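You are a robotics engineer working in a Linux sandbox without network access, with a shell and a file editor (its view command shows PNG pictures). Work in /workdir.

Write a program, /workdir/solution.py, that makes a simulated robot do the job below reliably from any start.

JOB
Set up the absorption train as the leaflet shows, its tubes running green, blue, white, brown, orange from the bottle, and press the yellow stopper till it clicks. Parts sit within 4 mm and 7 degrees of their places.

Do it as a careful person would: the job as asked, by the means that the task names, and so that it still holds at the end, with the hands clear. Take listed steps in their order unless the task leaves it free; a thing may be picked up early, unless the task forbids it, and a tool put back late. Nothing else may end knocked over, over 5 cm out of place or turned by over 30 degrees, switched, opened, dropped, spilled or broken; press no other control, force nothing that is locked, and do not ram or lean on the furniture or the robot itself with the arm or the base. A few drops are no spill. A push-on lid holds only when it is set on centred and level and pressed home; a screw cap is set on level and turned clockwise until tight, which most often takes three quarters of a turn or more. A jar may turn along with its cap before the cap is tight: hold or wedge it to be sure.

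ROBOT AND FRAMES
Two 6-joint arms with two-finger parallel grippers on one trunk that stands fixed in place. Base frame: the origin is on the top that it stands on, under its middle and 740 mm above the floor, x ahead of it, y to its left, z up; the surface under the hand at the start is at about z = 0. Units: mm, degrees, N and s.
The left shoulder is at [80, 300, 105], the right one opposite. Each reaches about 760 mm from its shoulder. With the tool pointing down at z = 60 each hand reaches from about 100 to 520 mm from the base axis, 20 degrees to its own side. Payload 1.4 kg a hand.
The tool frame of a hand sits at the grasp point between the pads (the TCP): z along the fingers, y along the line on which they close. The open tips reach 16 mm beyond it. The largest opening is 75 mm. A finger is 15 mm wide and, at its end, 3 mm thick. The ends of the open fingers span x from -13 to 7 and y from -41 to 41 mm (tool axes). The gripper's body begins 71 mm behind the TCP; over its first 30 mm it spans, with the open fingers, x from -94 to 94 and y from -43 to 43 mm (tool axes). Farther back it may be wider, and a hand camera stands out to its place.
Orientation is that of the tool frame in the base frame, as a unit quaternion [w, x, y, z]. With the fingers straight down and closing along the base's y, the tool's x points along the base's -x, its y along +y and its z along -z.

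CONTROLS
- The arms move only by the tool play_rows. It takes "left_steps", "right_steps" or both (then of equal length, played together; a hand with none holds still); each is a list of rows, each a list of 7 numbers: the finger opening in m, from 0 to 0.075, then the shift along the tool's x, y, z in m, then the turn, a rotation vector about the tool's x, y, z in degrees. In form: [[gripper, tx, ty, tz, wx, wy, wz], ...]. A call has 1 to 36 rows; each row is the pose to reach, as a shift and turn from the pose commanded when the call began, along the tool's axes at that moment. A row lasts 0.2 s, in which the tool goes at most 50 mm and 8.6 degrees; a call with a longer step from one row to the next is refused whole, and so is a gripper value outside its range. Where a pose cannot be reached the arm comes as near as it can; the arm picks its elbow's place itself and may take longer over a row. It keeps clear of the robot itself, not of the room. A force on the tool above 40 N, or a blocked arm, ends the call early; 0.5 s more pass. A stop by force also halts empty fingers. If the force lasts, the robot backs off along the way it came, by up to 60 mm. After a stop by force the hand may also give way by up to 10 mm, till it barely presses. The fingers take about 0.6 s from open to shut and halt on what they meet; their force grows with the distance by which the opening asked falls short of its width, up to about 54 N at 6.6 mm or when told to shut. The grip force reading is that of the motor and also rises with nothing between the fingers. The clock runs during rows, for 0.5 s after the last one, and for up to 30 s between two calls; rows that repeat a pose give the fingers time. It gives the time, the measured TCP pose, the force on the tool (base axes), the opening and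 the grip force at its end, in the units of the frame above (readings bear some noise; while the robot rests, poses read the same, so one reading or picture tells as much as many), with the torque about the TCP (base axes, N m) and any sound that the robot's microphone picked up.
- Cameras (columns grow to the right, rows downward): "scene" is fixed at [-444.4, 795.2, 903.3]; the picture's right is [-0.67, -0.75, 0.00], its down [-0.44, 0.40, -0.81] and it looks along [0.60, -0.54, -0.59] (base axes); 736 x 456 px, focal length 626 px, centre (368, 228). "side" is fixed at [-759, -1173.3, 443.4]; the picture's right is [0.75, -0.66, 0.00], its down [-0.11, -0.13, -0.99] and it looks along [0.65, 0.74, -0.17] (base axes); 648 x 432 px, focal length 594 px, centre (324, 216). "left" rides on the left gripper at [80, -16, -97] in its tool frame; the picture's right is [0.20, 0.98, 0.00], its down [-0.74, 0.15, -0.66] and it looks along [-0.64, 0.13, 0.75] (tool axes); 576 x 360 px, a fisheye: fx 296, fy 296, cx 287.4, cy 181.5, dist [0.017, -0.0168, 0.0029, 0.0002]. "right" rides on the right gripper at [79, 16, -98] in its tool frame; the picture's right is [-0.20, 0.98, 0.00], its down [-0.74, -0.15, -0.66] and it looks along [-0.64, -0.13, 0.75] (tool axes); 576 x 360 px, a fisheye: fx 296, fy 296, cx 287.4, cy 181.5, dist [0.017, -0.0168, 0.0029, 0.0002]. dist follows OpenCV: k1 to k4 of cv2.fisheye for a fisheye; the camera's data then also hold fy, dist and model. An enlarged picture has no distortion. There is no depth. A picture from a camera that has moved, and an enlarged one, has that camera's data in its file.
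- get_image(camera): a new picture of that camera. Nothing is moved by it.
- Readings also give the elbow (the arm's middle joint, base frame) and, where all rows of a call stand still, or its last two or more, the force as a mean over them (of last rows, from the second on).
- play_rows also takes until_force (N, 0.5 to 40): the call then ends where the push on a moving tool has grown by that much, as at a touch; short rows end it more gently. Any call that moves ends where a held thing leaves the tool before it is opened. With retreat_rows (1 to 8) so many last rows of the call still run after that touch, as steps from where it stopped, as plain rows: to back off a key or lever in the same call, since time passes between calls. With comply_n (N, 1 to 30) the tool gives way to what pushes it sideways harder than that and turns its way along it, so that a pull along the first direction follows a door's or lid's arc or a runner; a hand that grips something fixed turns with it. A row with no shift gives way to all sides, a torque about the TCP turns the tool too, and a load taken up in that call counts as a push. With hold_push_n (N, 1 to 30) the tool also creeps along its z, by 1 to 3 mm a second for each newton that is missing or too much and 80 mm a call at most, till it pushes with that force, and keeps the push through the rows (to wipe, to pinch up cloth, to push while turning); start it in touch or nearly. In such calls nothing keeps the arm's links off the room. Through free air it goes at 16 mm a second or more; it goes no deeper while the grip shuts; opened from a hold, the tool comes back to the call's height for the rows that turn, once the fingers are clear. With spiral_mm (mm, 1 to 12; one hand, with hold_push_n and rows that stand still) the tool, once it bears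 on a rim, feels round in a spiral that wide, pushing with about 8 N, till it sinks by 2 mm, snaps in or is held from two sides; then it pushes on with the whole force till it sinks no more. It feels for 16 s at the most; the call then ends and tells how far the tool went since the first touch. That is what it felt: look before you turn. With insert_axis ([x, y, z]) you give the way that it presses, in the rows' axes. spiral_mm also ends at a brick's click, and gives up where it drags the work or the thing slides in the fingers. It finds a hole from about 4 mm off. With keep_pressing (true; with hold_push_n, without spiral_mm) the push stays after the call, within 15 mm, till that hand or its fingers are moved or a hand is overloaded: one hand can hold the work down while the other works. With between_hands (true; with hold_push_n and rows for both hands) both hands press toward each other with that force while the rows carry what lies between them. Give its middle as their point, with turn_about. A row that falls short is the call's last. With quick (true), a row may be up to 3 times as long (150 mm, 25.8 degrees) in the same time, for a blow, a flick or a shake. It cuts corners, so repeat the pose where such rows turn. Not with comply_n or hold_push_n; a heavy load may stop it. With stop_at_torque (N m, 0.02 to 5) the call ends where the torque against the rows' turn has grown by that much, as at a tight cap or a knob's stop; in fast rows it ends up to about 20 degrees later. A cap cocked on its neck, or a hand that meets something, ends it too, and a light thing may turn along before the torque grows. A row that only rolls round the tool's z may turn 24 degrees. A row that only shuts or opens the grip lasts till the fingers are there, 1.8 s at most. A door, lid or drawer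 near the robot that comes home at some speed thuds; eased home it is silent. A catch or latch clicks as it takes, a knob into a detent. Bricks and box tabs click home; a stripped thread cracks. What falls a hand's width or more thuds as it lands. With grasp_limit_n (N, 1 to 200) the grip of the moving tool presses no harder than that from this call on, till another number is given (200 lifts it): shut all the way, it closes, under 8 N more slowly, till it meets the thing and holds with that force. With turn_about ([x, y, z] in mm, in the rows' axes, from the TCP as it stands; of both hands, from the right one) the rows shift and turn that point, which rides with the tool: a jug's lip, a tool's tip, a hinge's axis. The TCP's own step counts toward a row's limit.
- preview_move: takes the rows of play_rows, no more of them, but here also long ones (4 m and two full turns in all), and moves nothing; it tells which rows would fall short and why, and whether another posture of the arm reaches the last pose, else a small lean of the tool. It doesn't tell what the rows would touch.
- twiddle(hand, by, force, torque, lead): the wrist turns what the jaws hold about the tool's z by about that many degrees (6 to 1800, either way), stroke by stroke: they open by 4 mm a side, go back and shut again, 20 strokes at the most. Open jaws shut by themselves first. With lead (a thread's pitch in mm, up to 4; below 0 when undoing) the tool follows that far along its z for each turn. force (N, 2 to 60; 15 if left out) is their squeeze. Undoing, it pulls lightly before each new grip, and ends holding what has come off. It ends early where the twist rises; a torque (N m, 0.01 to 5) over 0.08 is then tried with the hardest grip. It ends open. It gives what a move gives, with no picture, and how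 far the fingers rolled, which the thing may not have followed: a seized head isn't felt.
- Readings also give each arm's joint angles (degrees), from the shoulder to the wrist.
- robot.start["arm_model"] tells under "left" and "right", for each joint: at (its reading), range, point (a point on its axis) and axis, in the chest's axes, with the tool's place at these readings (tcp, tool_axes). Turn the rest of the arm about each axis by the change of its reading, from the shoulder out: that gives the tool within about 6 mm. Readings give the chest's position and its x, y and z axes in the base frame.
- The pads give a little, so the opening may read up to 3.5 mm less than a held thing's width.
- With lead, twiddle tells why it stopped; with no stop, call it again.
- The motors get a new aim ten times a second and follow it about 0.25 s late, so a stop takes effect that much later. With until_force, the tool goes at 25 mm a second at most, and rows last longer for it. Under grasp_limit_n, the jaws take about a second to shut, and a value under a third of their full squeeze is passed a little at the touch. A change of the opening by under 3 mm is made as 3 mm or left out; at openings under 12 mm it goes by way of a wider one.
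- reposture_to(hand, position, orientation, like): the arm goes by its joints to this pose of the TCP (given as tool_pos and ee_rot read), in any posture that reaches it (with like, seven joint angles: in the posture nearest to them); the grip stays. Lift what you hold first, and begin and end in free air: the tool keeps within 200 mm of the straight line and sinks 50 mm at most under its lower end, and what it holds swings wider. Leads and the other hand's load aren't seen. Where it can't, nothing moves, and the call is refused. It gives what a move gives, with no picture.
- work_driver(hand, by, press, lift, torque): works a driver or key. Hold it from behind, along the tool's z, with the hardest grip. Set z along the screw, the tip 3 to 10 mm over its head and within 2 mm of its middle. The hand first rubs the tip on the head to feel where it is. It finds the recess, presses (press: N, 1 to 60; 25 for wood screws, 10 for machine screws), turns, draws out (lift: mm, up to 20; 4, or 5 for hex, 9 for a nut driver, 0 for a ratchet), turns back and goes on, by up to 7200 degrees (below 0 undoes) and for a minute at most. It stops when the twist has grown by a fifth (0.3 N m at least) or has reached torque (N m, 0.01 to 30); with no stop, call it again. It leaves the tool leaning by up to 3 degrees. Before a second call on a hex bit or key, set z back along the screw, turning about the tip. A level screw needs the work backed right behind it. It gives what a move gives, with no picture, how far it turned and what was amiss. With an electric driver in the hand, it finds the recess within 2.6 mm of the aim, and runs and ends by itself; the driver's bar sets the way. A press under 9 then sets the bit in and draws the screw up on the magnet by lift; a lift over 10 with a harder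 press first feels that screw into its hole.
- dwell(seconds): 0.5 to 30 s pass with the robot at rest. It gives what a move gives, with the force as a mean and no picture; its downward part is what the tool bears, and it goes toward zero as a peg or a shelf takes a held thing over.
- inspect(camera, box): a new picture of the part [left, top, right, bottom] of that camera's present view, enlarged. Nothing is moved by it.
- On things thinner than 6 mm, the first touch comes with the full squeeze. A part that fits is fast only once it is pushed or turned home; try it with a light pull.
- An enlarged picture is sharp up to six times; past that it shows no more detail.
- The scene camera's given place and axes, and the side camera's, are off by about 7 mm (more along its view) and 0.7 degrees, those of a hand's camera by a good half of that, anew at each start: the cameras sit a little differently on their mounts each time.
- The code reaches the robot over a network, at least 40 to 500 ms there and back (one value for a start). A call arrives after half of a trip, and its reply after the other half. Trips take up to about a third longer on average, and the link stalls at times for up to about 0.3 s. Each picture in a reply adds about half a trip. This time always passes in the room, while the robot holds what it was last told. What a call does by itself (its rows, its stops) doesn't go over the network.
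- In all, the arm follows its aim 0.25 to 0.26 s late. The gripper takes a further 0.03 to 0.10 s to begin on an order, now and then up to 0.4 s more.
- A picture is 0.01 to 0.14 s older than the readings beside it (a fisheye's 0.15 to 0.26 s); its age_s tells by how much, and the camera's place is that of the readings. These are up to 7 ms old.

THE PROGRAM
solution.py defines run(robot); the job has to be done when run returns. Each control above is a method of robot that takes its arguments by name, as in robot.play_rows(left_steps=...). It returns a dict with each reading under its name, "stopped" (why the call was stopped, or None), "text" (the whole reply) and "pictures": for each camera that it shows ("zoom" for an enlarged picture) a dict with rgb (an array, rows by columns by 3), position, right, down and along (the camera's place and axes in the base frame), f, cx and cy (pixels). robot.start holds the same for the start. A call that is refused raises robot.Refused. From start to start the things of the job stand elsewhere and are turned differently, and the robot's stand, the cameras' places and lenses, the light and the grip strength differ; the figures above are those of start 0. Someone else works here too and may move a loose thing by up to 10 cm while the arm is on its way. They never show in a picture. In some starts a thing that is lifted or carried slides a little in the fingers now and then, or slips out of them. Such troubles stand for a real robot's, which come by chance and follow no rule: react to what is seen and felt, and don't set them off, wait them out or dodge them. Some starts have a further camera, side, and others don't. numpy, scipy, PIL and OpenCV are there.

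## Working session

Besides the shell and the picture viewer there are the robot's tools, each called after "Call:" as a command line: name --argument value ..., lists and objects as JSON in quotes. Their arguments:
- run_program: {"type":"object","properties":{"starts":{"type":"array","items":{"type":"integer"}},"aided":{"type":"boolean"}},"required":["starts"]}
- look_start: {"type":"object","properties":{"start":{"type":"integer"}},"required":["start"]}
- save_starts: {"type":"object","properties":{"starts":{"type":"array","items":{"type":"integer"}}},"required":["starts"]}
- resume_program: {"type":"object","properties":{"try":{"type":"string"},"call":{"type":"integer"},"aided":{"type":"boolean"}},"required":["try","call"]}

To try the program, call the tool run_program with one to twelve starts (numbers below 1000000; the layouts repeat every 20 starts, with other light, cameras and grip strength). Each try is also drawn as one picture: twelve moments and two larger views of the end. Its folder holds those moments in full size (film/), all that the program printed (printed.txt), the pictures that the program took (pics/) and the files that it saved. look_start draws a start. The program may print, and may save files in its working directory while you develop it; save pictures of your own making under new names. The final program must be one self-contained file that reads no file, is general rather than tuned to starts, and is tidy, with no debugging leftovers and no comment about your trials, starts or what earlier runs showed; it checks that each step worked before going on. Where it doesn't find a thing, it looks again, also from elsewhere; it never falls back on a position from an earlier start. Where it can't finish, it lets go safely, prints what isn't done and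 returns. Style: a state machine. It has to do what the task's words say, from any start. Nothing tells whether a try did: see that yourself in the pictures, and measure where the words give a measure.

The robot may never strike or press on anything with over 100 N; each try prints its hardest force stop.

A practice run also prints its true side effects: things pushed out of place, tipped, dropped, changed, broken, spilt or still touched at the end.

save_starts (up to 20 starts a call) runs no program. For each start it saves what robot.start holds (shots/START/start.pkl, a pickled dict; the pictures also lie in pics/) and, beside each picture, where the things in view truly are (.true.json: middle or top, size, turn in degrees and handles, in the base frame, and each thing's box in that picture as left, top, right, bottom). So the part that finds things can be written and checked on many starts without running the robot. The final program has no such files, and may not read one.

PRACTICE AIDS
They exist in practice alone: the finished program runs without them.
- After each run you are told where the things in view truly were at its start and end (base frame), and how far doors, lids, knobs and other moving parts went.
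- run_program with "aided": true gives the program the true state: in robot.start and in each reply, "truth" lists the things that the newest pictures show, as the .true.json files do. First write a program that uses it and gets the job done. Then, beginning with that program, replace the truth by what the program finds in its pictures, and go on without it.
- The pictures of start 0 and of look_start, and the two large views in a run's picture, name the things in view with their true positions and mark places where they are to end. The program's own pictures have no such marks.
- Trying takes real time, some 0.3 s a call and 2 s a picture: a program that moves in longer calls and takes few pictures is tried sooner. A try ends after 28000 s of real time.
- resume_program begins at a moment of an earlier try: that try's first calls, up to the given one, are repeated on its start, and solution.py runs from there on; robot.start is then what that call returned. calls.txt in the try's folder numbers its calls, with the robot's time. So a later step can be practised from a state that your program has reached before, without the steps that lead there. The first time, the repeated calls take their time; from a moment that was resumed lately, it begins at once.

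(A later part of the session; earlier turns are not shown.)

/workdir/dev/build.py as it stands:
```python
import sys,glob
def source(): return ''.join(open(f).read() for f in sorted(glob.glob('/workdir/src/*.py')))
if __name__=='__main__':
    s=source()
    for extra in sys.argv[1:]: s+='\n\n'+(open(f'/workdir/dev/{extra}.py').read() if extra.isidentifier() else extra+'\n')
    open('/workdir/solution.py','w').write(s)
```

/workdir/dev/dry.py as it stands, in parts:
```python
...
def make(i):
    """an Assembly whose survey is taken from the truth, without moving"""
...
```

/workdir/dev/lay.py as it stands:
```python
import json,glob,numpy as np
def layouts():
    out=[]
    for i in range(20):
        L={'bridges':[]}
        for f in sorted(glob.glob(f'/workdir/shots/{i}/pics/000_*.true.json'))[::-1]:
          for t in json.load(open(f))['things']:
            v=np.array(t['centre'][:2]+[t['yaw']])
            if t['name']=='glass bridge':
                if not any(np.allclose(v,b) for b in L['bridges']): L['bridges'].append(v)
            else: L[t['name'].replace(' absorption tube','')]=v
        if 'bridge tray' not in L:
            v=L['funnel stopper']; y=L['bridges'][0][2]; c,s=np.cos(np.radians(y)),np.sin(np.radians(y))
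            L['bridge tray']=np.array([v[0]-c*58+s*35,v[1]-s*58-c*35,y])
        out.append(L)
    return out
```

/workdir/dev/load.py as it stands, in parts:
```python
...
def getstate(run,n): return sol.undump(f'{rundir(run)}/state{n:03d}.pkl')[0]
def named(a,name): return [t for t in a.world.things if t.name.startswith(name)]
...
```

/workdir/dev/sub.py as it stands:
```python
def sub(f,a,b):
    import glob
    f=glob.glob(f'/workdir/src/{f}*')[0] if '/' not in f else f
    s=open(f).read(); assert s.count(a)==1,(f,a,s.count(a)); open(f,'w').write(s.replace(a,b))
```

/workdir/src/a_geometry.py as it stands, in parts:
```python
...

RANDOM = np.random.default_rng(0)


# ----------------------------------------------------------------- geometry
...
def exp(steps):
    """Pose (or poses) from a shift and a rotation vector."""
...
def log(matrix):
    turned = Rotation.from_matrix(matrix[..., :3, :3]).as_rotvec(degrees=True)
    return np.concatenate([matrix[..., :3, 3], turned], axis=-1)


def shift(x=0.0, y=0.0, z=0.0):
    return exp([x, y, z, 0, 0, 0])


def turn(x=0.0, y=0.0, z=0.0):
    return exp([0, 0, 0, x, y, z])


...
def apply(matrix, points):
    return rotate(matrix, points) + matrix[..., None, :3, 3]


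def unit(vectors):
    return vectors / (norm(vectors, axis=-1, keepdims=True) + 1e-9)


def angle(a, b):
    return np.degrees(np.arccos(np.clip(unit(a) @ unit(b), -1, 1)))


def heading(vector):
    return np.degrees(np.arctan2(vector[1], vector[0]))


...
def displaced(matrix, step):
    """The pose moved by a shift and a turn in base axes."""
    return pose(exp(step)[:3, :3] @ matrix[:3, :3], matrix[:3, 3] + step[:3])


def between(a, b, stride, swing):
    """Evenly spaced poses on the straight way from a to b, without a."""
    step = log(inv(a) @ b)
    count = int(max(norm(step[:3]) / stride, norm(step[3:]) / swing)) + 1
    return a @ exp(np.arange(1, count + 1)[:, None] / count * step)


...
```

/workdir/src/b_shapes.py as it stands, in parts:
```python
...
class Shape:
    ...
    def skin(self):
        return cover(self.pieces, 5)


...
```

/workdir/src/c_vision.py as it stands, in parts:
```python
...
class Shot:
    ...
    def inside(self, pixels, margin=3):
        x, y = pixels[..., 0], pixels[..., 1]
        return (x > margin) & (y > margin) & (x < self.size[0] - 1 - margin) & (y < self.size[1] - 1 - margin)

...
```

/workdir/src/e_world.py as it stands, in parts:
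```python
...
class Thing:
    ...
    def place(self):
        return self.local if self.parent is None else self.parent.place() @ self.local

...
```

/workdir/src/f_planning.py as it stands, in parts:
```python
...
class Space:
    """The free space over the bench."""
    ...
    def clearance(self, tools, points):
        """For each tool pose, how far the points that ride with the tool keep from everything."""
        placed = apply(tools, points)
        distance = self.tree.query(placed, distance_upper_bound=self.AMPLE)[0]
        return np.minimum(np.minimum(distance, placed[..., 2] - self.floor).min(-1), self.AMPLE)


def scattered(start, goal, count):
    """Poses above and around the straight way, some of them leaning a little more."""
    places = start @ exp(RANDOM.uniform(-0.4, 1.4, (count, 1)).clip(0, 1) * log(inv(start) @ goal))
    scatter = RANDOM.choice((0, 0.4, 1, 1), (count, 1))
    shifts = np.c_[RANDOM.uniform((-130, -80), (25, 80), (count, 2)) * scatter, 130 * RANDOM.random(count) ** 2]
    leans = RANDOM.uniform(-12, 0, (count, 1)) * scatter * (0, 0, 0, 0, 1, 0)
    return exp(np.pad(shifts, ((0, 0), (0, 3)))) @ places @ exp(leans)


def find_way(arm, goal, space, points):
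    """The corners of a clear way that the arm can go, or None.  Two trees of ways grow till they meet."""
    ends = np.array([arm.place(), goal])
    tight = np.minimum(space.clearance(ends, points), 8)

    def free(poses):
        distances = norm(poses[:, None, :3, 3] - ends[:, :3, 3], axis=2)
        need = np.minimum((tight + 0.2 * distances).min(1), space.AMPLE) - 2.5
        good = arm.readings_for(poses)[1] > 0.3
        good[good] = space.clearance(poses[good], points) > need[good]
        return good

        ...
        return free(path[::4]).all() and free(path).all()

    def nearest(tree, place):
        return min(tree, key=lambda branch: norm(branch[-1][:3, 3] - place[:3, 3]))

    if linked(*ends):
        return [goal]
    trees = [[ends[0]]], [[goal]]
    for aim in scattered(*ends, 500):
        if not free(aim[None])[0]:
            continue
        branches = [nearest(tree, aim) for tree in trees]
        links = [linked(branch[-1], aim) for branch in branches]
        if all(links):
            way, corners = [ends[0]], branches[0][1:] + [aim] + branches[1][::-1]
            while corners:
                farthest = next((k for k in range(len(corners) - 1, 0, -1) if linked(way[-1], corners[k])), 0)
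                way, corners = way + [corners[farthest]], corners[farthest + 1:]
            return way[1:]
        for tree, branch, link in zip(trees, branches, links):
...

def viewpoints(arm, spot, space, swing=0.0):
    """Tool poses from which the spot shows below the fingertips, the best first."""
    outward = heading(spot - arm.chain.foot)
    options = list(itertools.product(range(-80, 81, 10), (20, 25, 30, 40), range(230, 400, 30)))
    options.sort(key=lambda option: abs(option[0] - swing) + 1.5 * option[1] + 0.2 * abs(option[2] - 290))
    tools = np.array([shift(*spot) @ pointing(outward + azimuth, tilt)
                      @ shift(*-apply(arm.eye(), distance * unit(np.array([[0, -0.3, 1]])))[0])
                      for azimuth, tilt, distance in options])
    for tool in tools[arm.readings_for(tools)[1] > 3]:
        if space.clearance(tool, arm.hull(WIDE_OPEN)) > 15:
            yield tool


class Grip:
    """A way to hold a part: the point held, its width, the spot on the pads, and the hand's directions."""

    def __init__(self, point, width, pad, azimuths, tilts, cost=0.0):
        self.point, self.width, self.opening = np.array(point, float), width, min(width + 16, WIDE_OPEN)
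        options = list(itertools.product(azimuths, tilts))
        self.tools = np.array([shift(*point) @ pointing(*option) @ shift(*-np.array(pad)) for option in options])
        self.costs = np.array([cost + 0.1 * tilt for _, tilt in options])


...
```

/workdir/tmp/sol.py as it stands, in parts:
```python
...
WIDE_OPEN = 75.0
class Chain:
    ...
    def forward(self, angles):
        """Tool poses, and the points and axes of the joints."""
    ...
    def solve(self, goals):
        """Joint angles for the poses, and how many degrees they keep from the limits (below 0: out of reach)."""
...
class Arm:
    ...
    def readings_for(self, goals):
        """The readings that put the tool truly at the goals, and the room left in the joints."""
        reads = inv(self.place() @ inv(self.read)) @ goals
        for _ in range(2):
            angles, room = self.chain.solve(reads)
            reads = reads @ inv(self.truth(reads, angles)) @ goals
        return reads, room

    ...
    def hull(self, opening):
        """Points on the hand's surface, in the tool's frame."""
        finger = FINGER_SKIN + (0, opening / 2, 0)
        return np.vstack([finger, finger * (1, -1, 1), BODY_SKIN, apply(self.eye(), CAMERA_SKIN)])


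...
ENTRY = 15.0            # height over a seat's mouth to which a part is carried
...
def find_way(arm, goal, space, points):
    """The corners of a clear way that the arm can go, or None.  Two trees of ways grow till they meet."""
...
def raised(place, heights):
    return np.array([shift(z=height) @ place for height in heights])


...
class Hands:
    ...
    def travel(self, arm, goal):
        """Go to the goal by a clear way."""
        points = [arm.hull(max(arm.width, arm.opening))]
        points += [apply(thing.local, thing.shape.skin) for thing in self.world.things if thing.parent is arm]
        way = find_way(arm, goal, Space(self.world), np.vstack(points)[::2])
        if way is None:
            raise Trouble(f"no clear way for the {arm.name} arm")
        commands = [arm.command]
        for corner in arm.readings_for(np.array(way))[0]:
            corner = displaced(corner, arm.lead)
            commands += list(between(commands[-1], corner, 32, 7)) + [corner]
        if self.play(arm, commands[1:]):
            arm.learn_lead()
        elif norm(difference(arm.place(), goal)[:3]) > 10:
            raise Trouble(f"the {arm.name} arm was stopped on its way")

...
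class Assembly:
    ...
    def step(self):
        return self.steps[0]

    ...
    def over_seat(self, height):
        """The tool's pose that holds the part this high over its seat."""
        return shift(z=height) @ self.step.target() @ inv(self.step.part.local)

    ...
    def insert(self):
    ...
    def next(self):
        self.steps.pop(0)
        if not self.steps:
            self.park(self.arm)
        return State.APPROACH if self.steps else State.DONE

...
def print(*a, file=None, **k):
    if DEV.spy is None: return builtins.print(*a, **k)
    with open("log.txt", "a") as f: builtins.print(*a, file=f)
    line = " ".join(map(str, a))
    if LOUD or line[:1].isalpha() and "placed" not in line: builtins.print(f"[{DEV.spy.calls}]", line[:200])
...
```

```bash
cd /workdir && for k in 1 2 7 4; do echo "#### $k"; awk '/== carry bottle/,/== approach green|give_up/' runs/021_start$k/log.txt | cut -c1-150; done
```

```text
#### 1
== carry bottle call 34 t=50.2
  (35) l n=10 at [275.4 195.1 183.7] lag [-1.3  0.3 -2.1 -0.1  0.5  0.1] F [-1.2  0.1 -2.2] w 39.5 g 51.0   
    [36] l rack 0.92 d=[ 0.8  1.3  0.1 -0.  -0.2  0. ]
    [36] l bottle 0.72 d=[ 0.   0.  -0.   0.1  0.  -0. ]
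== insert bottle call 36 t=53.7
  (37) l n=4 at [320.4 192.  180.6] lag [-2.2  0.3 -2.8  0.7  0.7  0.4] F [-2.8  0.9 -3.2] w 39.5 g 50.9   
    [38] l rack 0.93 d=[ 0.2  1.1  0.7  0.1 -0.2  0.1]
    [38] l bottle 0.76 d=[-0.1 -0.1  0.  -0.   0.1  0. ]
  (39) l n=3 at [316.2 187.2 176.8] lag [-1.5 -0.1 -3.   0.2  1.4 -0.1] F [ 1.2 -0.4 -1.3] w 39.5 g 51.0   
  (40) l n=1 at [316.4 187.3 176.5] lag [-0.9 -0.2 -3.5 -0.1  1.4 -0.1] F [ 0.3  0.6 -0.1] w 39.5 g 51.1   
  (41) l n=1 at [315.2 187.3 177.3] lag [-1.7 -0.4 -3.2  0.2  1.2 -0.4] F [ 0.8  0.  -0.8] w 39.5 g 51.1   
    [42] l rack 0.95 d=[ 0.2  0.1  0.1  0.  -0.  -0. ]
    [42] l bottle 0.74 d=[ 0.1  0.   0.   0.  -0.1  0.2]
[-0.4  0.   0.1  0.1 -0.1 -0.1]
  (43) l n=4 at [315.8 187.6 170.1] lag [-1.5 -0.3 -0.4  0.1  1.1 -0.4] F [ 1.8 -0.4  2.1] w 39.5 g 51.0   
[ 0.4 -0.1  2.8 -0.  -0.2 -0.1]
65.27641589612628
  (44) l n=11 at [313.2 186.1 160.1] lag [ 1.4  3.   0.1  1.2 -0.3  0.1] F [1.1 0.3 1.2] w 39.5 g 51.1   
55.37172569336175
  (45) l n=9 at [320.4 193.3 148. ] lag [-2.4  0.6 -2.7  0.4  0.6  0.1] F [-1.  -0.6 -0.3] w 39.5 g 51.2   
42.53911938545602
  (46) l n=7 at [317.6 194.3 133.9] lag [-5.3  1.5 33.7 -0.6 -2.8  0. ] F [-4.8  0.8 21.9] w 39.5 g 50.8   
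28.626783262429143
    [47] l rack 0.95 d=[-0.4  0.2 -3.3 -0.3  0.   0.2]
    [47] l bottle 0.79 d=[-0.3  0.  -0.   0.   0.2 -0.2]
31.82957386625111
== release bottle call 47 t=67.7
  (48) l n=5 at [316.9 194.7 140.4] lag [-1.9  0.3  2.3 -0.   0.6 -0.1] F [ 2.3 -0.9  2.2] w 39.5 g 50.6   
  (49) l n=3 at [318.3 193.6 139.6] lag [-0.4 -0.8  1.6 -0.1  0.3 -0.3] F [ 0.9 -0.6  1.2] w 56.4 g 0.0   
  (50) l n=3 at [318.  194.  167.7] lag [-0.4  0.3 -1.2 -0.   0.   0.1] F [-3.4  0.6 -2.9] w 56.4 g 0.0   
== check bottle call 50 t=72.3
    [51] l rack 0.83 d=[-0.4 -0.3  2.1 -0.  -0.1 -0.1]
    [51] l bottle 0.00 d=[-0.  0.  0. -0. -0. -0.]
check: the bottle isn't on its seat
== give_up bottle call 51 t=72.3
#### 2
== carry bottle call 34 t=52.7
  (35) l n=11 at [260.2 186.5 184.2] lag [-0.8 -0.3 -1.5 -0.3  0.2 -0.1] F [ 0.1 -0.2 -0.6] w 39.6 g 53.7   
    [36] l rack 0.93 d=[-1.1  1.5 -0.   0.  -0.1  0.2]
    [36] l bottle 0.75 d=[-0.3 -0.1  0.   0.   0.2 -0.1]
== insert bottle call 36 t=56.7
  (37) l n=4 at [303.6 188.1 181. ] lag [-1.7  1.4 -2.1  0.3  0.6  0.3] F [-2.8  1.1 -3.5] w 39.6 g 54.1   
    [38] l rack 0.93 d=[ 0.4  0.2  0.2 -0.1 -0.2  0.1]
    [38] l bottle 0.78 d=[ 0.3  0.   0.   0.  -0.1 -0. ]
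  (39) l n=3 at [298.6 181.  177. ] lag [-1.6 -0.1 -2.3  0.1  0.9 -0.2] F [1.2 0.3 1.5] w 39.6 g 54.1   
  (40) l n=1 at [298.9 181.3 177.1] lag [-1.3 -0.3 -2.6  0.1  1.1 -0.2] F [ 0.6  0.5 -0.8] w 39.6 g 54.1   
    [41] l rack 0.94 d=[ 0.2 -0.4 -0.1 -0.   0.  -0.1]
    [41] l bottle 0.76 d=[ 0.1  0.1  0.   0.  -0.1  0. ]
[ 0.1 -0.4 -0.4 -0.   0.3  0. ]
  (42) l n=4 at [298.  182.2 170.8] lag [-1.8  0.3  0.9 -0.3  0.7 -0.1] F [-0.2  0.7  2. ] w 39.6 g 53.7   
[-0.1 -0.3  3.3 -0.4 -0.3  0. ]
65.74935590584771
  (43) l n=10 at [295.6 179.2 160.5] lag [ 1.1  2.3  1.2  1.2 -0.4 -0.1] F [ 0.4 -0.8  2.4] w 39.6 g 54.1   
55.48369519480269
  (44) l n=9 at [302.9 187.4 149.4] lag [-2.2  0.5 -0.8  0.3  0.2  0.4] F [-0.6  0.  -1. ] w 39.6 g 54.7   
43.642240873185756
  (45) l n=7 at [300.  188.6 133.9] lag [-4.6  1.7 33.7 -0.9 -2.6  0. ] F [-6.6  0.4 21.9] w 39.6 g 54.4   
28.330855699010478
    [46] l rack 0.94 d=[-0.5 -1.3 -4.3 -0.6  0.2  0.1]
    [46] l bottle 0.79 d=[-0.3  0.  -0.1 -0.   0.1 -0.2]
32.06190377924496
== release bottle call 46 t=70.8
  (47) l n=5 at [300.1 189.4 141.4] lag [-1.6  0.7  3.5  0.   0.  -0.3] F [-1.2  0.3  0.5] w 39.6 g 54.1   
  (48) l n=3 at [301.1 188.8 141.6] lag [-0.6  0.1  3.7 -0.1 -0.2 -0.1] F [-0.2 -0.6  0.2] w 56.6 g 0.1   
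  (49) l n=3 at [299.5 188.7 171.2] lag [-1.6 -0.1  0.4  0.2  0.  -0.2] F [-1.9  0.4 -3.1] w 56.6 g 0.1   
== check bottle call 49 t=75.8
    [50] l rack 0.82 d=[-0.   0.7  2.7  0.3 -0.2 -0.1]
    [50] l bottle 0.00 d=[-0.  0.  0. -0. -0. -0.]
check: the bottle isn't on its seat
== give_up bottle call 50 t=75.8
#### 7
== carry bottle call 34 t=56.0
  (35) l n=11 at [244.9 285.4 181.2] lag [-4.7 -0.2 -3.8 -0.4  0.7 -0.4] F [ 0.1  0.2 -2.2] w 39.6 g 44.5   
    [36] l rack 0.91 d=[-0.8  0.4 -0.4  0.1 -0.1  0.1]
    [36] l bottle 0.73 d=[ 0.1 -0.1  0.  -0.   0.   0.1]
== insert bottle call 36 t=59.9
  (37) l n=4 at [291.8 279.5 182.4] lag [-4.4 -0.5 -1.2 -0.4  1.1  0.1] F [-1.9  0.2 -1.2] w 39.6 g 44.1   
    [38] l rack 0.93 d=[-0.1 -0.1 -0.5 -0.1  0.  -0. ]
    [38] l bottle 0.70 d=[ 0. -0.  0.  0.  0.  0.]
  (39) l n=3 at [289.  274.4 177.3] lag [-2.5 -1.2 -0.8 -0.5  1.  -0.1] F [ 0.8 -0.1 -0.2] w 39.6 g 44.4   
  (40) l n=1 at [288.1 275.1 176.1] lag [-2.4 -0.8 -1.6 -0.2  1.  -0.2] F [ 0.9  1.  -0.4] w 39.6 g 44.7   
    [41] l rack 0.96 d=[-0.4  0.5 -0.2  0.1  0.   0. ]
    [41] l bottle 0.71 d=[-0.   0.1  0.   0.   0.   0. ]
[ 0.3  0.3 -0.3  0.2  0.1 -0.2]
  (42) l n=4 at [286.7 275.8 169.6] lag [-3.2 -0.3  1.5 -0.1  0.5 -0.3] F [ 0.6 -1.4  4.2] w 39.6 g 44.9   
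[ 0.3  0.9  3.1  0.2 -0.5 -0.1]
65.56059380791703
  (43) l n=10 at [284.  273.5 169.1] lag [-0.1  2.1 11.3  0.7 -1.3 -0.1] F [-1.2 -0.8 10.3] w 39.6 g 44.3   
65.18400440256211
  (44) l n=8 at [293.8 280.  166.8] lag [-1.7 -0.5 17.6 -0.1 -2.9  0.1] F [-4.4  0.8 12.6] w 39.6 g 44.1   
62.14908175871682
insert: the bottle doesn't go in
== give_up bottle call 44 t=71.8
#### 4
== carry bottle call 36 t=59.1
  (37) l n=13 at [204.3 185.6 183.2] lag [-3.4  0.5 -2.4  0.5  0.7  0.1] F [ 0.8  0.5 -1.1] w 39.5 g 55.4   
    [38] l rack 0.86 d=[-1.8  0.8  0.2  0.1 -0.1  0.3]
    [38] l bottle 0.59 d=[ 0.2 -0.1  0.   0.  -0.  -0.2]
== insert bottle call 38 t=63.8
  (39) l n=4 at [252.6 186.8 180.2] lag [-1.9  2.  -2.9  0.7  0.5 -0.1] F [-1.1  0.  -2.6] w 39.5 g 54.9   
    [40] l rack 0.89 d=[-0.2  0.6  0.3 -0.1 -0.1  0.1]
    [40] l bottle 0.64 d=[-0.1 -0.  -0.  -0.   0.1 -0.1]
  (41) l n=3 at [248.4 178.9 177.2] lag [-1.   0.4 -2.3  0.2  1.  -0.2] F [-0.6  0.  -2.2] w 39.5 g 55.2   
  (42) l n=1 at [248.1 179.9 176.9] lag [-0.5  0.9 -2.4  0.3  0.7  0.2] F [ 2.6 -2.9  1.6] w 39.5 g 55.2   
    [43] l rack 0.92 d=[-0.7  0.8  0.2  0.   0.1  0.2]
    [43] l bottle 0.66 d=[ 0.   0.1  0.   0.  -0.   0. ]
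[ 0.7 -0.4 -0.2 -0.1 -0.1  0.1]
  (44) l n=4 at [246.6 179.  169.7] lag [-1.7  0.2  0.5  0.1  0.4 -0.1] F [ 0.9 -1.2  1.5] w 39.5 g 55.5   
[-0.2 -0.9  2.9 -0.2 -0.4 -0.1]
65.33839489011449
  (45) l n=12 at [244.2 177.2 159.4] lag [ 1.   3.7  1.   1.2 -0.6 -0.1] F [ 0.7 -1.1  0.7] w 39.5 g 55.4   
55.070459693207056
  (46) l n=10 at [251.4 185.2 148.1] lag [-1.8  0.9 -1.4  0.4  0.4  0.3] F [-0.8  0.8 -1.8] w 39.5 g 54.8   
42.91901507587244
  (47) l n=7 at [251.5 185.1 105. ] lag [-1.7  0.9  5.6  0.3  0.2  0.3] F [ 0.1 -0.3  6.5] w 39.5 g 55.4   
-0.11536701947276029
    [48] l rack 0.87 d=[-0.2 -0.6 -0.4 -0.   0.  -0. ]
    [48] l bottle 0.48 d=[-0.6 -0.1  0.  -0.1  0.4 -0.3]
0.2956327149607283
== release bottle call 48 t=79.3
  (49) l n=1 at [251.4 184.5 106.2] lag [-1.4  0.4  0.4  0.2  0.8  0. ] F [ 1.3 -0.8 -0.4] w 39.5 g 54.9   
  (50) l n=3 at [251.7 184.6 106.2] lag [-1.   0.5  0.4  0.2  0.7  0.1] F [ 0.7 -0.7  1.1] w 56.6 g 0.1   
  (51) l n=3 at [250.4 185.3 134. ] lag [-1.3  0.6 -2.1 -0.   0.   0. ] F [-0.1  0.1 -0.5] w 56.6 g 0.0   
== check bottle call 51 t=83.9
    [52] l rack 0.83 d=[ 0.2 -0.4  0.3 -0.  -0.   0. ]
    [52] l bottle 0.60 d=[ 0.  -0.3  0.4  0.  -0.   0.5]
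bottle placed [-0.3 -0.   0.4 -0.  -0.   0.5]
== next bottle call 52 t=83.9
== approach green tube call 52 t=83.9
```

```bash
cd /workdir && cat > tmp/e3.py <<'E'
import sys; sys.path.insert(0,'dev')
from sub import sub
s=open('src/f_planning.py').read()
i=s.index('def viewpoints'); j=s.index('class Grip:')
s=s[:i]+'''def viewpoints(arm, points, space, earlier):
    """Tool poses that show the points beyond the fingertips, unlike the earlier eyes did.  The best come first."""
    spot, count = points.mean(0), 1500
    azimuths, tilts, rolls, distances = RANDOM.uniform((-90, 10, -120, 180), (90, 55, 120, 400), (count, 4)).T
    turns = np.c_[azimuths + heading(spot - arm.chain.foot), 180 - tilts, rolls * RANDOM.random(count) ** 0.5]
    tools = np.tile(np.eye(4), (count, 1, 1))
    tools[:, :3, :3] = Rotation.from_euler("ZYZ", turns, degrees=True).as_matrix()
    aims = apply(arm.eye(), np.outer(distances, unit(np.array([0, -0.27, 1]))))
    tools[:, :3, 3] = spot - np.einsum("nij,nj->ni", tools[:, :3, :3], aims)
    eyes = tools @ arm.eye()
    pixels = arm.fisheye.pixels(apply(inv(eyes), points))
    shown = arm.fisheye.inside(pixels, 8) & (pixels[..., 1] < 0.56 * arm.fisheye.size[1])
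    sides = unit(eyes[:, :3, 3] - spot)
    costs = 25 * (1 - shown.mean(1)) + 0.025 * distances + 0.15 * np.abs(np.degrees(np.arcsin(sides[:, 2])) - 45)
    costs += 0.025 * norm(log(inv(arm.place()) @ tools)[:, 3:], axis=1)
    for eye in earlier:
        costs += 0.25 * np.maximum(0, 40 - angle(sides, eye - spot))
    rooms = arm.readings_for(tools)[1]
    for index in np.argsort(costs + 0.3 * np.maximum(0, 12 - rooms)):
        if rooms[index] > 3 and space.clearance(tools[index], arm.hull(WIDE_OPEN)) > 20:
            yield tools[index]


'''+s[j:]
open('src/f_planning.py','w').write(s)
E
python3 tmp/e3.py; cat > tmp/vp.py <<'E'
import sys; sys.path.insert(0,'dev')
from dry import *
for i in (0,6,8,7):
    a=make(i); a.world.unknown_below=135
    bottle=named(a,'bottle')[0]
    for arm,t in ((a.left,a.stand),(a.left,bottle),(a.left,a.rack),(a.right,a.tray),(a.right,a.rack)):
        pts=apply(t.place(),t.shape.skin[::len(t.shape.skin)//60]); early=[]; out=[]
        for k in range(3):
            t0=time.time(); v=next(viewpoints(arm,pts,Space(a.world),early),None)
            if v is None: out.append('NONE'); continue
            e=(v@arm.eye())[:3,3]; early.append(e); d=pts.mean(0)-e
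            px=arm.fisheye.pixels(apply(inv(v@arm.eye()),pts)); sh=(arm.fisheye.inside(px,8)&(px[:,1]<200)).mean()
            q=arm.chain.solve(v[None])[0][0]
            out.append(f"az{heading(d):4.0f} el{angle(d,np.array([0,0,1]))-90:3.0f} d{norm(d):4.0f} s{sh:.2f} q5 {q[4]:3.0f} q6{q[5]:4.0f}")
        print(i,arm.name[0],t.name[:6],t.place()[:2,3].round(),' | '.join(out),f'{time.time()-t0:.1f}s')
E
python3 tmp/vp.py
```

```text
0 l tube s [386. 394.] az  34 el 46 d 333 s0.95 q5  87 q6  20 | az -31 el 48 d 321 s0.90 q5  76 q6 -87 | az  56 el 40 d 345 s0.98 q5 111 q6  67 0.4s
0 l bottle [271. 390.] az  -1 el 44 d 273 s1.00 q5  88 q6 -47 | az  64 el 51 d 274 s1.00 q5  88 q6  64 | az -41 el 58 d 261 s1.00 q5  87 q6-112 0.3s
0 l rack [319.  65.] az -26 el 48 d 305 s1.00 q5  79 q6  27 | az   3 el 49 d 291 s0.98 q5  99 q6  55 | az -51 el 38 d 335 s1.00 q5  64 q6 -22 0.3s
0 r tray [ 355. -260.] az   2 el 42 d 357 s1.00 q5  96 q6   6 | az -54 el 50 d 336 s0.97 q5 106 q6  96 | az  71 el 54 d 317 s0.93 q5  81 q6 -98 0.4s
0 r rack [319.  65.] az  28 el 46 d 313 s1.00 q5  91 q6  37 | az 116 el 46 d 327 s0.98 q5  73 q6-105 | az  59 el 41 d 334 s1.00 q5  71 q6  -5 0.3s
6 l tube s [360. 436.] az  14 el 44 d 336 s0.93 q5  83 q6 -34 | az  75 el 55 d 309 s0.87 q5  93 q6  59 | az -18 el 44 d 342 s0.92 q5  72 q6 -95 0.5s
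6 l bottle [245. 432.] az  10 el 46 d 259 s1.00 q5  78 q6 -45 | az  73 el 47 d 256 s1.00 q5 104 q6  43 | az -29 el 60 d 271 s1.00 q5  89 q6-102 0.5s
6 l rack [263. 101.] az -14 el 44 d 312 s1.00 q5  97 q6  45 | az -44 el 47 d 300 s0.95 q5  86 q6  -7 | az   8 el 53 d 289 s0.98 q5  97 q6  60 0.3s
6 r tray [ 305. -210.] az -11 el 50 d 341 s0.97 q5  92 q6  52 | az -66 el 57 d 312 s0.97 q5 100 q6 108 | az  55 el 53 d 338 s0.95 q5  92 q6 -68 0.5s
6 r rack [263. 101.] az  26 el 54 d 309 s1.00 q5  87 q6  55 | az 113 el 47 d 335 s1.00 q5  80 q6 -97 | az  68 el 30 d 389 s1.00 q5  55 q6 -11 0.3s
8 l tube s [302. 286.] NONE | NONE | az  45 el 54 d 308 s0.90 q5  96 q6  68 0.5s
8 l bottle [187. 282.] NONE | NONE | NONE 0.3s
8 l rack [213. -35.] az -47 el 44 d 333 s1.00 q5  75 q6  37 | az-105 el 44 d 373 s1.00 q5  77 q6-109 | az -18 el 64 d 279 s1.00 q5  82 q6  59 0.3s
8 r tray [ 255. -360.] az -71 el 59 d 327 s0.84 q5  95 q6 101 | NONE | NONE 0.7s
8 r rack [213. -35.] az  18 el 49 d 294 s1.00 q5  99 q6  51 | az  61 el 47 d 312 s0.97 q5  77 q6  -6 | az 126 el 50 d 308 s0.98 q5  75 q6-114 0.3s
7 l tube s [343. 474.] az  17 el 43 d 334 s0.93 q5  80 q6 -44 | az  65 el 40 d 343 s1.00 q5 106 q6  51 | az -24 el 53 d 319 s0.89 q5  80 q6-108 0.4s
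7 l bottle [228. 478.] az  17 el 45 d 285 s1.00 q5  92 q6 -61 | az  83 el 47 d 272 s1.00 q5 101 q6  47 | az -25 el 56 d 264 s1.00 q5  83 q6-107 0.4s
7 l rack [268. 158.] az   8 el 46 d 297 s1.00 q5 106 q6  55 | az -36 el 44 d 308 s1.00 q5  78 q6 -14 | az -96 el 56 d 288 s0.77 q5  84 q6 -99 0.4s
7 r tray [ 305. -160.] az  11 el 53 d 321 s0.97 q5  81 q6  26 | az  58 el 48 d 339 s0.97 q5  88 q6 -60 | az -54 el 57 d 327 s0.95 q5 101 q6 110 0.4s
7 r rack [268. 158.] az  40 el 51 d 293 s1.00 q5  84 q6  38 | az 109 el 42 d 324 s1.00 q5  78 q6 -89 | az  12 el 43 d 304 s1.00 q5 106 q6  66 0.2s
```

```bash
cd /workdir && cat > tmp/e3.py <<'E'
import sys; sys.path.insert(0,'dev')
from sub import sub
s=open('src/f_planning.py').read()
i=s.index('def viewpoints'); j=s.index('class Grip:')
s=s[:i]+'''def viewpoints(arm, points, space, earlier):
    """Tool poses that show the points beyond the fingertips, unlike the earlier eyes did.  The best come first."""
    spot, hull = points.mean(0), arm.hull(WIDE_OPEN)
    low, high = (arm.chain.limits + (8, -8)).T

    def costs(tools):
        eyes = tools @ arm.eye()
        pixels = arm.fisheye.pixels(apply(inv(eyes), points))
        shown = arm.fisheye.inside(pixels, 8) & (pixels[..., 1] < 0.56 * arm.fisheye.size[1])
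        sides = eyes[:, :3, 3] - spot
        total = 25 * (1 - shown.mean(1)) + 0.015 * norm(pixels.mean(1) - arm.fisheye.middle * (1, 0.6), axis=1)
        total += 0.025 * np.abs(norm(sides, axis=1) - 220) + 0.15 * np.abs(angle(sides, UP) - 45)
        total += 0.025 * norm(log(inv(arm.place()) @ tools)[:, 3:], axis=1)
        total += np.maximum(0, angle(tools[:, :3, 2], -UP) - 55) + np.maximum(0, space.floor + 50 - tools[:, 2, 3])
        total += np.maximum(0, 170 - norm(tools[:, :2, 3] - arm.chain.foot[:2], axis=1))
        return total + sum(0.25 * np.maximum(0, 40 - angle(sides, eye - spot)) for eye in earlier)

    angles = RANDOM.uniform(low, high, (8000, 6))
    angles = angles[np.argsort(costs(arm.chain.forward(angles)[0]))[:60]]
    for stride in (15, 10, 7, 5):
        tried = (angles[:, None] + stride * RANDOM.normal(size=(60, 30, 6)) * (np.arange(30) > 0)[:, None])
        tried = tried.clip(low, high)
        angles = tried[np.arange(60), costs(arm.chain.forward(np.vstack(tried))[0]).reshape(60, 30).argmin(1)]
    tools = arm.chain.forward(angles)[0]
    tools = tools[np.argsort(costs(tools))]
    return tools[(arm.readings_for(tools)[1] > 2) & (space.clearance(tools, hull) > 15)]


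'''+s[j:]
open('src/f_planning.py','w').write(s)
sub('a_','RANDOM = np.random.default_rng(0)\n','RANDOM = np.random.default_rng(0)\nUP = np.array([0.0, 0.0, 1.0])\n')
E
python3 tmp/e3.py; sed -i 's/v=next(viewpoints(arm,pts,Space(a.world),early),None)/vs=viewpoints(arm,pts,Space(a.world),early); v=vs[0] if len(vs) else None/; s/out.append(f"az/out.append(f"n{len(vs)} az/' tmp/vp.py; python3 tmp/vp.py; python3 -c "
import sys; sys.path.insert(0,'dev')
from dry import *
print(make(0).left.chain.limits.T)"
```

```text
0 l tube s [386. 394.] n59 az  67 el 44 d 358 s1.00 q5 106 q6  69 | n56 az   2 el 44 d 359 s0.97 q5  90 q6 -40 | n60 az -52 el 44 d 355 s0.97 q5  67 q6-110 0.1s
0 l bottle [271. 390.] n55 az -16 el 51 d 257 s1.00 q5  82 q6 -60 | n59 az  50 el 49 d 284 s1.00 q5  93 q6  23 | n58 az 105 el 45 d 246 s1.00 q5 125 q6  90 0.2s
0 l rack [319.  65.] n58 az   0 el 46 d 302 s1.00 q5 106 q6  54 | n57 az -60 el 40 d 330 s1.00 q5  50 q6 -26 | n55 az-130 el 43 d 320 s0.93 q5  63 q6-107 0.2s
0 r tray [ 355. -260.] n59 az -23 el 46 d 359 s1.00 q5  92 q6  44 | n57 az  53 el 45 d 356 s1.00 q5  75 q6-108 | n60 az -75 el 42 d 389 s1.00 q5 109 q6  75 0.2s
0 r rack [319.  65.] n49 az  22 el 45 d 322 s1.00 q5 100 q6  40 | n51 az  69 el 42 d 348 s1.00 q5  60 q6  -6 | n53 az -18 el 43 d 315 s0.93 q5 113 q6  85 0.1s
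6 l tube s [360. 436.] n58 az   6 el 43 d 365 s1.00 q5  85 q6 -50 | n60 az  59 el 45 d 347 s1.00 q5  97 q6  43 | n60 az -55 el 54 d 329 s0.93 q5  82 q6-100 0.2s
6 l bottle [245. 432.] n55 az  20 el 46 d 247 s1.00 q5 132 q6 -25 | n60 az  83 el 46 d 261 s1.00 q5 111 q6  54 | n59 az -43 el 48 d 282 s1.00 q5  77 q6 -85 0.2s
6 l rack [263. 101.] n53 az -15 el 45 d 301 s1.00 q5 108 q6  43 | n51 az  53 el 41 d 336 s0.93 q5 113 q6  83 | n57 az -60 el 55 d 277 s1.00 q5  52 q6 -15 0.1s
6 r tray [ 305. -210.] n58 az  -7 el 46 d 352 s1.00 q5  97 q6  35 | n58 az -77 el 45 d 349 s1.00 q5 119 q6 110 | n59 az  74 el 49 d 341 s0.98 q5  79 q6 -91 0.2s
6 r rack [263. 101.] n44 az  37 el 48 d 327 s1.00 q5  87 q6  45 | n50 az 109 el 41 d 336 s1.00 q5  77 q6 -86 | n50 az  -5 el 44 d 321 s1.00 q5 110 q6  77 0.2s
8 l tube s [302. 286.] n60 az  60 el 49 d 329 s0.98 q5 105 q6  86 | n56 az -63 el 43 d 360 s0.97 q5  71 q6-108 | n59 az 106 el 47 d 347 s0.95 q5 116 q6  99 0.1s
8 l bottle [187. 282.] n58 az  57 el 48 d 260 s1.00 q5 115 q6  82 | n59 az -98 el 46 d 265 s1.00 q5  70 q6 -90 | n59 az 124 el 47 d 282 s1.00 q5 103 q6  80 0.1s
8 l rack [213. -35.] n42 az -34 el 50 d 312 s1.00 q5  85 q6  43 | n43 az  28 el 54 d 292 s0.97 q5 106 q6  80 | n51 az-113 el 47 d 357 s0.98 q5  83 q6 -93 0.2s
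8 r tray [ 255. -360.] n57 az -67 el 50 d 342 s0.98 q5  95 q6  60 | n59 az  17 el 50 d 339 s0.97 q5  93 q6 -43 | n59 az-102 el 42 d 356 s0.98 q5 115 q6  84 0.1s
8 r rack [213. -35.] n51 az  43 el 45 d 313 s1.00 q5  82 q6  27 | n39 az 102 el 46 d 340 s0.98 q5  83 q6-104 | n43 az -25 el 71 d 269 s0.95 q5  77 q6  43 0.1s
7 l tube s [343. 474.] n60 az  34 el 50 d 325 s0.97 q5 112 q6 -12 | n58 az  93 el 47 d 355 s1.00 q5 100 q6  70 | n58 az -31 el 41 d 371 s0.95 q5  69 q6 -90 0.1s
7 l bottle [228. 478.] n58 az  20 el 48 d 267 s1.00 q5  85 q6 -48 | n58 az  81 el 44 d 285 s1.00 q5 109 q6  32 | n57 az -64 el 52 d 266 s1.00 q5  80 q6 -90 0.1s
7 l rack [268. 158.] n55 az  -9 el 51 d 309 s1.00 q5  83 q6  28 | n54 az -70 el 44 d 338 s0.93 q5  86 q6 -45 | n53 az  35 el 51 d 309 s0.97 q5  96 q6  56 0.1s
7 r tray [ 305. -160.] n53 az -25 el 45 d 360 s0.98 q5 113 q6 110 | n59 az  68 el 44 d 361 s1.00 q5  81 q6 -63 | n57 az  20 el 51 d 335 s0.98 q5  73 q6   8 0.2s
7 r rack [268. 158.] n40 az  64 el 49 d 316 s1.00 q5  70 q6  16 | n35 az  -6 el 38 d 313 s0.98 q5 121 q6  78 | n50 az 126 el 46 d 320 s1.00 q5  68 q6-109 0.1s
[[-148.  -88.   12.  -88.    2. -118.]
 [ 173.  118.  175.   88.  178.  118.]]
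```

```bash
cd /workdir && tail -12 runs/021_start4/log.txt | cut -c1-160; tail -8 runs/021_start5/log.txt | cut -c1-160; cat > tmp/p1.py <<'E'
import sys; sys.path.insert(0,'dev')
from load import *
for r,n in (('21.4',83),('21.5',131)):
    a=getstate(r,n); step=a.step; arm=step.arm
    goal=a.over_seat(step.seat.depth+ENTRY); goal=shift(*-45*unit(goal[:2,2]))@goal
    pts=np.vstack([arm.hull(max(arm.width,arm.opening))]+[apply(step.part.local,step.part.shape.skin)])[::2]
    sp=Space(a.world); ends=np.array([arm.place(),goal])
    for e in ends: print(e[:3,3],heading(e[:3,2]),angle(e[:3,2],-UP),arm.chain.solve(e[None]))
    print(sp.clearance(ends,pts),arm.readings_for(ends)[1])
    path=between(*ends,25,10); print(sp.clearance(path,pts).round(0)); print(arm.readings_for(path)[1].round(0))
    t0=time.time(); print(find_way(arm,goal,sp,pts) is not None,time.time()-t0)
E
python3 tmp/p1.py
```

```text
    [79] l blue tube 0.65 d=[-0.3  0.  -0.1  0.1  0.1 -0.1]
    [79] l fingers 0.89 d=[ 0.  0. -0. -0.  0. -0.]
  (80) l n=1 at [301.3 478.6 120.6] lag [-1.1  0.5  0.4 -0.2 -0.2  0.2] F [ 1.6 -0.1  2.7] w 37.2 g 0.2   
  (81) l n=3 at [301.8 477.7 120.9] lag [-0.6 -0.4  0.7 -0.2 -0.2  0.1] F [-0.7  0.3  0.3] w 19.8 g 55.3 {'grasp_limit_n': 50}  
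== lift blue tube call 81 t=129.3
  (82) l n=6 at [302.5 477.9 183.2] lag [-0.3 -0.1 -1.  -0.3 -0.1  0.1] F [-1.  -0.5 -0.9] w 19.8 g 54.7   
    [83] l blue tube 0.55 d=[ 0.1  0.3 -0.2  0.1 -0.5 -0.6]
== carry blue tube call 83 t=131.3
carry: no clear way for the left arm
== give_up blue tube call 83 t=131.3
Not done: blue tube, white tube, brown tube, orange tube, bridge, bridge, bridge, bridge, bridge, guard tube, funnel, stopper, stopper
real 20.420020685
== lift brown tube call 129 t=185.2
  (130) l n=6 at [320.  381.3 182.5] lag [-2.1 -0.3 -2.1 -0.1  0.4  0.1] F [-1.6 -0.6 -3.4] w 19.5 g 44.9   
    [131] l brown tube 0.81 d=[ 0.7 -0.7 -0.5 -0.3 -0.2 -0.6]
== carry brown tube call 131 t=187.1
carry: no clear way for the left arm
== give_up brown tube call 131 t=187.1
Not done: brown tube, orange tube, bridge, bridge, bridge, bridge, bridge, guard tube, funnel, stopper, stopper
real 31.367220768
[302.48 477.94 183.16] -5.1071586742146176 23.811345152804627 (array([[-40.01,  -1.41,  92.63,  71.49,  73.38, -41.58]]), array([16.51]))
[190.25  87.71 212.79] -3.7035306678009765 24.789094165766457 (array([[ 64.5 ,  -8.5 ,  91.78,  84.02, 111.47,  57.71]]), array([3.98]))
[12.95 15.78] [19.45  7.07]
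[ 9.  1.  6.  1.  2. 22. 15.  6. 19. 22.  9.  2.  1.  1.  1.  6. 16.]
[20. 20. 20. 19. 19. 18. 17. 17. 16. 15. 14. 13. 12. 11.  9.  8.  7.]
False 6.08562707901001
[319.98 381.34 182.49] -14.000695474492442 28.738179116637678 (array([[-22.6 , -12.64, 103.93,  64.95,  73.34, -32.6 ]]), array([23.05]))
[185.36 -45.34 212.13] -14.807174362423277 29.863510432760958 (array([[ 76.17,  15.06,  67.91,  81.64, 115.91,  57.7 ]]), array([6.36]))
[12.56  9.17] [23.23  7.11]
[ 7.  1.  9. 19. 21. 22. 22. 12.  2.  1.  1.  0.  3.  1.  2.  2.  2.  9.]
[23. 24. 23. 23. 23. 23. 22. 22. 21. 20. 19. 18. 17. 16. 14. 12. 10.  7.]
False 6.321336269378662
```

```bash
cd /workdir && cat > tmp/p2.py <<'E'
import sys; sys.path.insert(0,'dev')
from load import *
for r,n in (('21.4',83),('21.5',131)):
    a=getstate(r,n); step=a.step; arm=step.arm
    goal=a.over_seat(step.seat.depth+ENTRY); goal=shift(*-45*unit(goal[:2,2]))@goal
    pts=np.vstack([arm.hull(max(arm.width,arm.opening))]+[apply(step.part.local,step.part.shape.skin)])[::2]
    sp=Space(a.world); ends=np.array([arm.place(),goal])
    for e in ends:
      for lean in (0,-10,-20):
        P=raised(e@turn(y=lean),range(0,140,15)); print(lean,round(angle(P[0][:3,2],-UP)),'room',arm.readings_for(P)[1].round(0),'clr',sp.clearance(P,pts).round(0))
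E
python3 tmp/p2.py
```

```text
0 24 room [ 19.  16.  12.   9.   5.   1.  -4.  -9. -15. -28.] clr [13. 22. 22. 22. 22. 22. 22. 22. 22. 22.]
-10 34 room [28. 24. 21. 17. 14. 10.  6.  2. -3. -9.] clr [18. 22. 22. 22. 22. 22. 22. 22. 22. 22.]
-20 44 room [36. 33. 29. 26. 23. 19. 15. 12.  8.  3.] clr [22. 22. 22. 22. 22. 22. 22. 22. 22. 22.]
0 25 room [  7.   4.   0.  -4.  -8. -12. -17. -22. -31. -30.] clr [16. 22. 22. 22. 22. 22. 22. 22. 22. 22.]
-10 35 room [ 11.   7.   4.   1.  -3.  -7. -11. -16. -22. -30.] clr [20. 22. 22. 22. 22. 22. 22. 22. 22. 22.]
-20 45 room [ 14.  10.   7.   4.   0.  -3.  -7. -11. -16. -21.] clr [22. 22. 22. 22. 22. 22. 22. 22. 22. 22.]
0 29 room [ 23.  20.  16.  13.   9.   6.   2.  -2.  -7. -12.] clr [13. 22. 22. 22. 22. 22. 22. 22. 22. 22.]
-10 39 room [32. 29. 26. 22. 19. 16. 12.  9.  5.  1.] clr [18. 22. 22. 22. 22. 22. 22. 22. 22. 22.]
-20 49 room [42. 38. 35. 32. 29. 26. 23. 19. 16. 12.] clr [22. 22. 21. 21. 22. 22. 22. 22. 22. 22.]
0 30 room [  7.   3.  -2.  -7. -13. -26. -30. -30. -30. -30.] clr [ 9.  9. 10.  9. 10. 11. 12. 11. 12. 12.]
-10 40 room [ 15.  11.   7.   3.  -2.  -7. -15. -30. -30. -30.] clr [3. 3. 4. 4. 4. 6. 4. 4. 5. 7.]
-20 50 room [ 23.  20.  16.  12.   8.   4.  -1.  -7. -15. -30.] clr [2. 3. 1. 0. 2. 4. 3. 1. 1. 3.]
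```

```bash
cd /workdir && cat > tmp/e4.py <<'E'
import sys; sys.path.insert(0,'dev')
from sub import sub
s=open('src/f_planning.py').read()
i=s.index('def scattered'); j=s.index('def find_way')
s=s[:i]+'''def scattered(arm, start, goal, count):
    """Poses above and around the straight way, some of them leaning outward, which lets the arm reach higher."""
    places = start @ exp(RANDOM.uniform(-0.4, 1.4, (count, 1)).clip(0, 1) * log(inv(start) @ goal))
    scatter = RANDOM.choice((0, 0.4, 1, 1), (count, 1))
    shifts = np.c_[RANDOM.uniform((-130, -80), (130, 80), (count, 2)) * scatter, 150 * RANDOM.random(count) ** 1.5]
    leans = unit(np.cross(places[:, :3, 3] - arm.chain.foot, UP)) * RANDOM.uniform(-10, 25, (count, 1)).clip(0)
    return [displaced(place, step) for place, step in zip(places, np.c_[shifts, leans])]


'''+s[j:]
open('src/f_planning.py','w').write(s)
sub('f_','def find_way(arm, goal, space, points):','def find_way(arm, goal, space, points, margin):')
sub('f_','.min(1), space.AMPLE) - 2.5','.min(1), margin) - 2.5')
sub('f_','''    for aim in scattered(*ends, 500):
        if not free(aim[None])[0]:
            continue
''','''    aims = np.array(scattered(arm, *ends, 700))
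    for aim in aims[free(aims)]:
''')
sub('g_','''        way = find_way(arm, goal, Space(self.world), np.vstack(points)[::2])
''','''        ways = (find_way(arm, goal, Space(self.world), np.vstack(points)[::2], margin) for margin in (22, 16, 11))
        way = next(filter(None, ways), None)
''')
E
python3 tmp/e4.py; cat > tmp/p1.py <<'E'
import sys; sys.path.insert(0,'dev')
from load import *
for r,n in (('21.4',83),('21.5',131),('21.3',122),('21.3',169)):
    a=getstate(r,n); step=a.step; arm=step.arm
    goal=a.over_seat(step.seat.depth+ENTRY); goal=shift(*-45*unit(goal[:2,2]))@goal
    pts=np.vstack([arm.hull(max(arm.width,arm.opening))]+[apply(step.part.local,step.part.shape.skin)])[::2]
    sp=Space(a.world)
    for m in (22,22,16):
        t0=time.time(); w=find_way(arm,goal,sp,pts,m); print(r,m,round(time.time()-t0,1),None if w is None else [(p[:3,3].round(),round(angle((p@step.part.local)[:3,2],UP))) for p in w])
E
python3 tmp/p1.py
```

```text
21.4 22 0.6 [(array([226., 497., 305.]), 23), (array([190.,  88., 314.]), 23), (array([190.,  88., 213.]), 0)]
21.4 22 0.8 [(array([342., 508., 185.]), 1), (array([421., 537., 186.]), 1), (array([308.,  77., 311.]), 21), (array([190.,  88., 213.]), 0)]
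21.4 16 0.7 [(array([350., 472., 279.]), 20), (array([190.,  88., 288.]), 14), (array([190.,  88., 213.]), 0)]
21.5 22 1.1 [(array([277., 371., 314.]), 20), (array([ 249., -105.,  291.]), 21), (array([185., -45., 212.]), 0)]
21.5 22 1.0 [(array([320., 381., 324.]), 12), (array([290., -95., 275.]), 19), (array([185., -45., 212.]), 0)]
21.5 16 0.6 [(array([320., 381., 254.]), 1), (array([200., -49., 288.]), 10), (array([185., -45., 212.]), 0)]
21.3 22 1.0 [(array([324., 415., 310.]), 18), (array([299.,  53., 338.]), 23), (array([204.,   0., 213.]), 0)]
21.3 22 0.9 [(array([458., 407., 187.]), 20), (array([255.,   2., 274.]), 20), (array([204.,   0., 213.]), 0)]
21.3 16 1.1 [(array([411., 462., 278.]), 18), (array([278.,  82., 301.]), 18), (array([204.,   0., 223.]), 9), (array([204.,   0., 213.]), 0)]
21.3 22 0.4 [(array([ 227., -261.,  147.]), 12), (array([ 139., -163.,  210.]), 15), (array([241.,  76., 203.]), 7), (array([290.,  58., 197.]), 0)]
21.3 22 0.4 [(array([ 269., -266.,  186.]), 1), (array([235., -13., 254.]), 24), (array([290.,  58., 197.]), 0)]
21.3 16 0.4 [(array([314.,  49., 330.]), 14), (array([290.,  58., 197.]), 0)]
```

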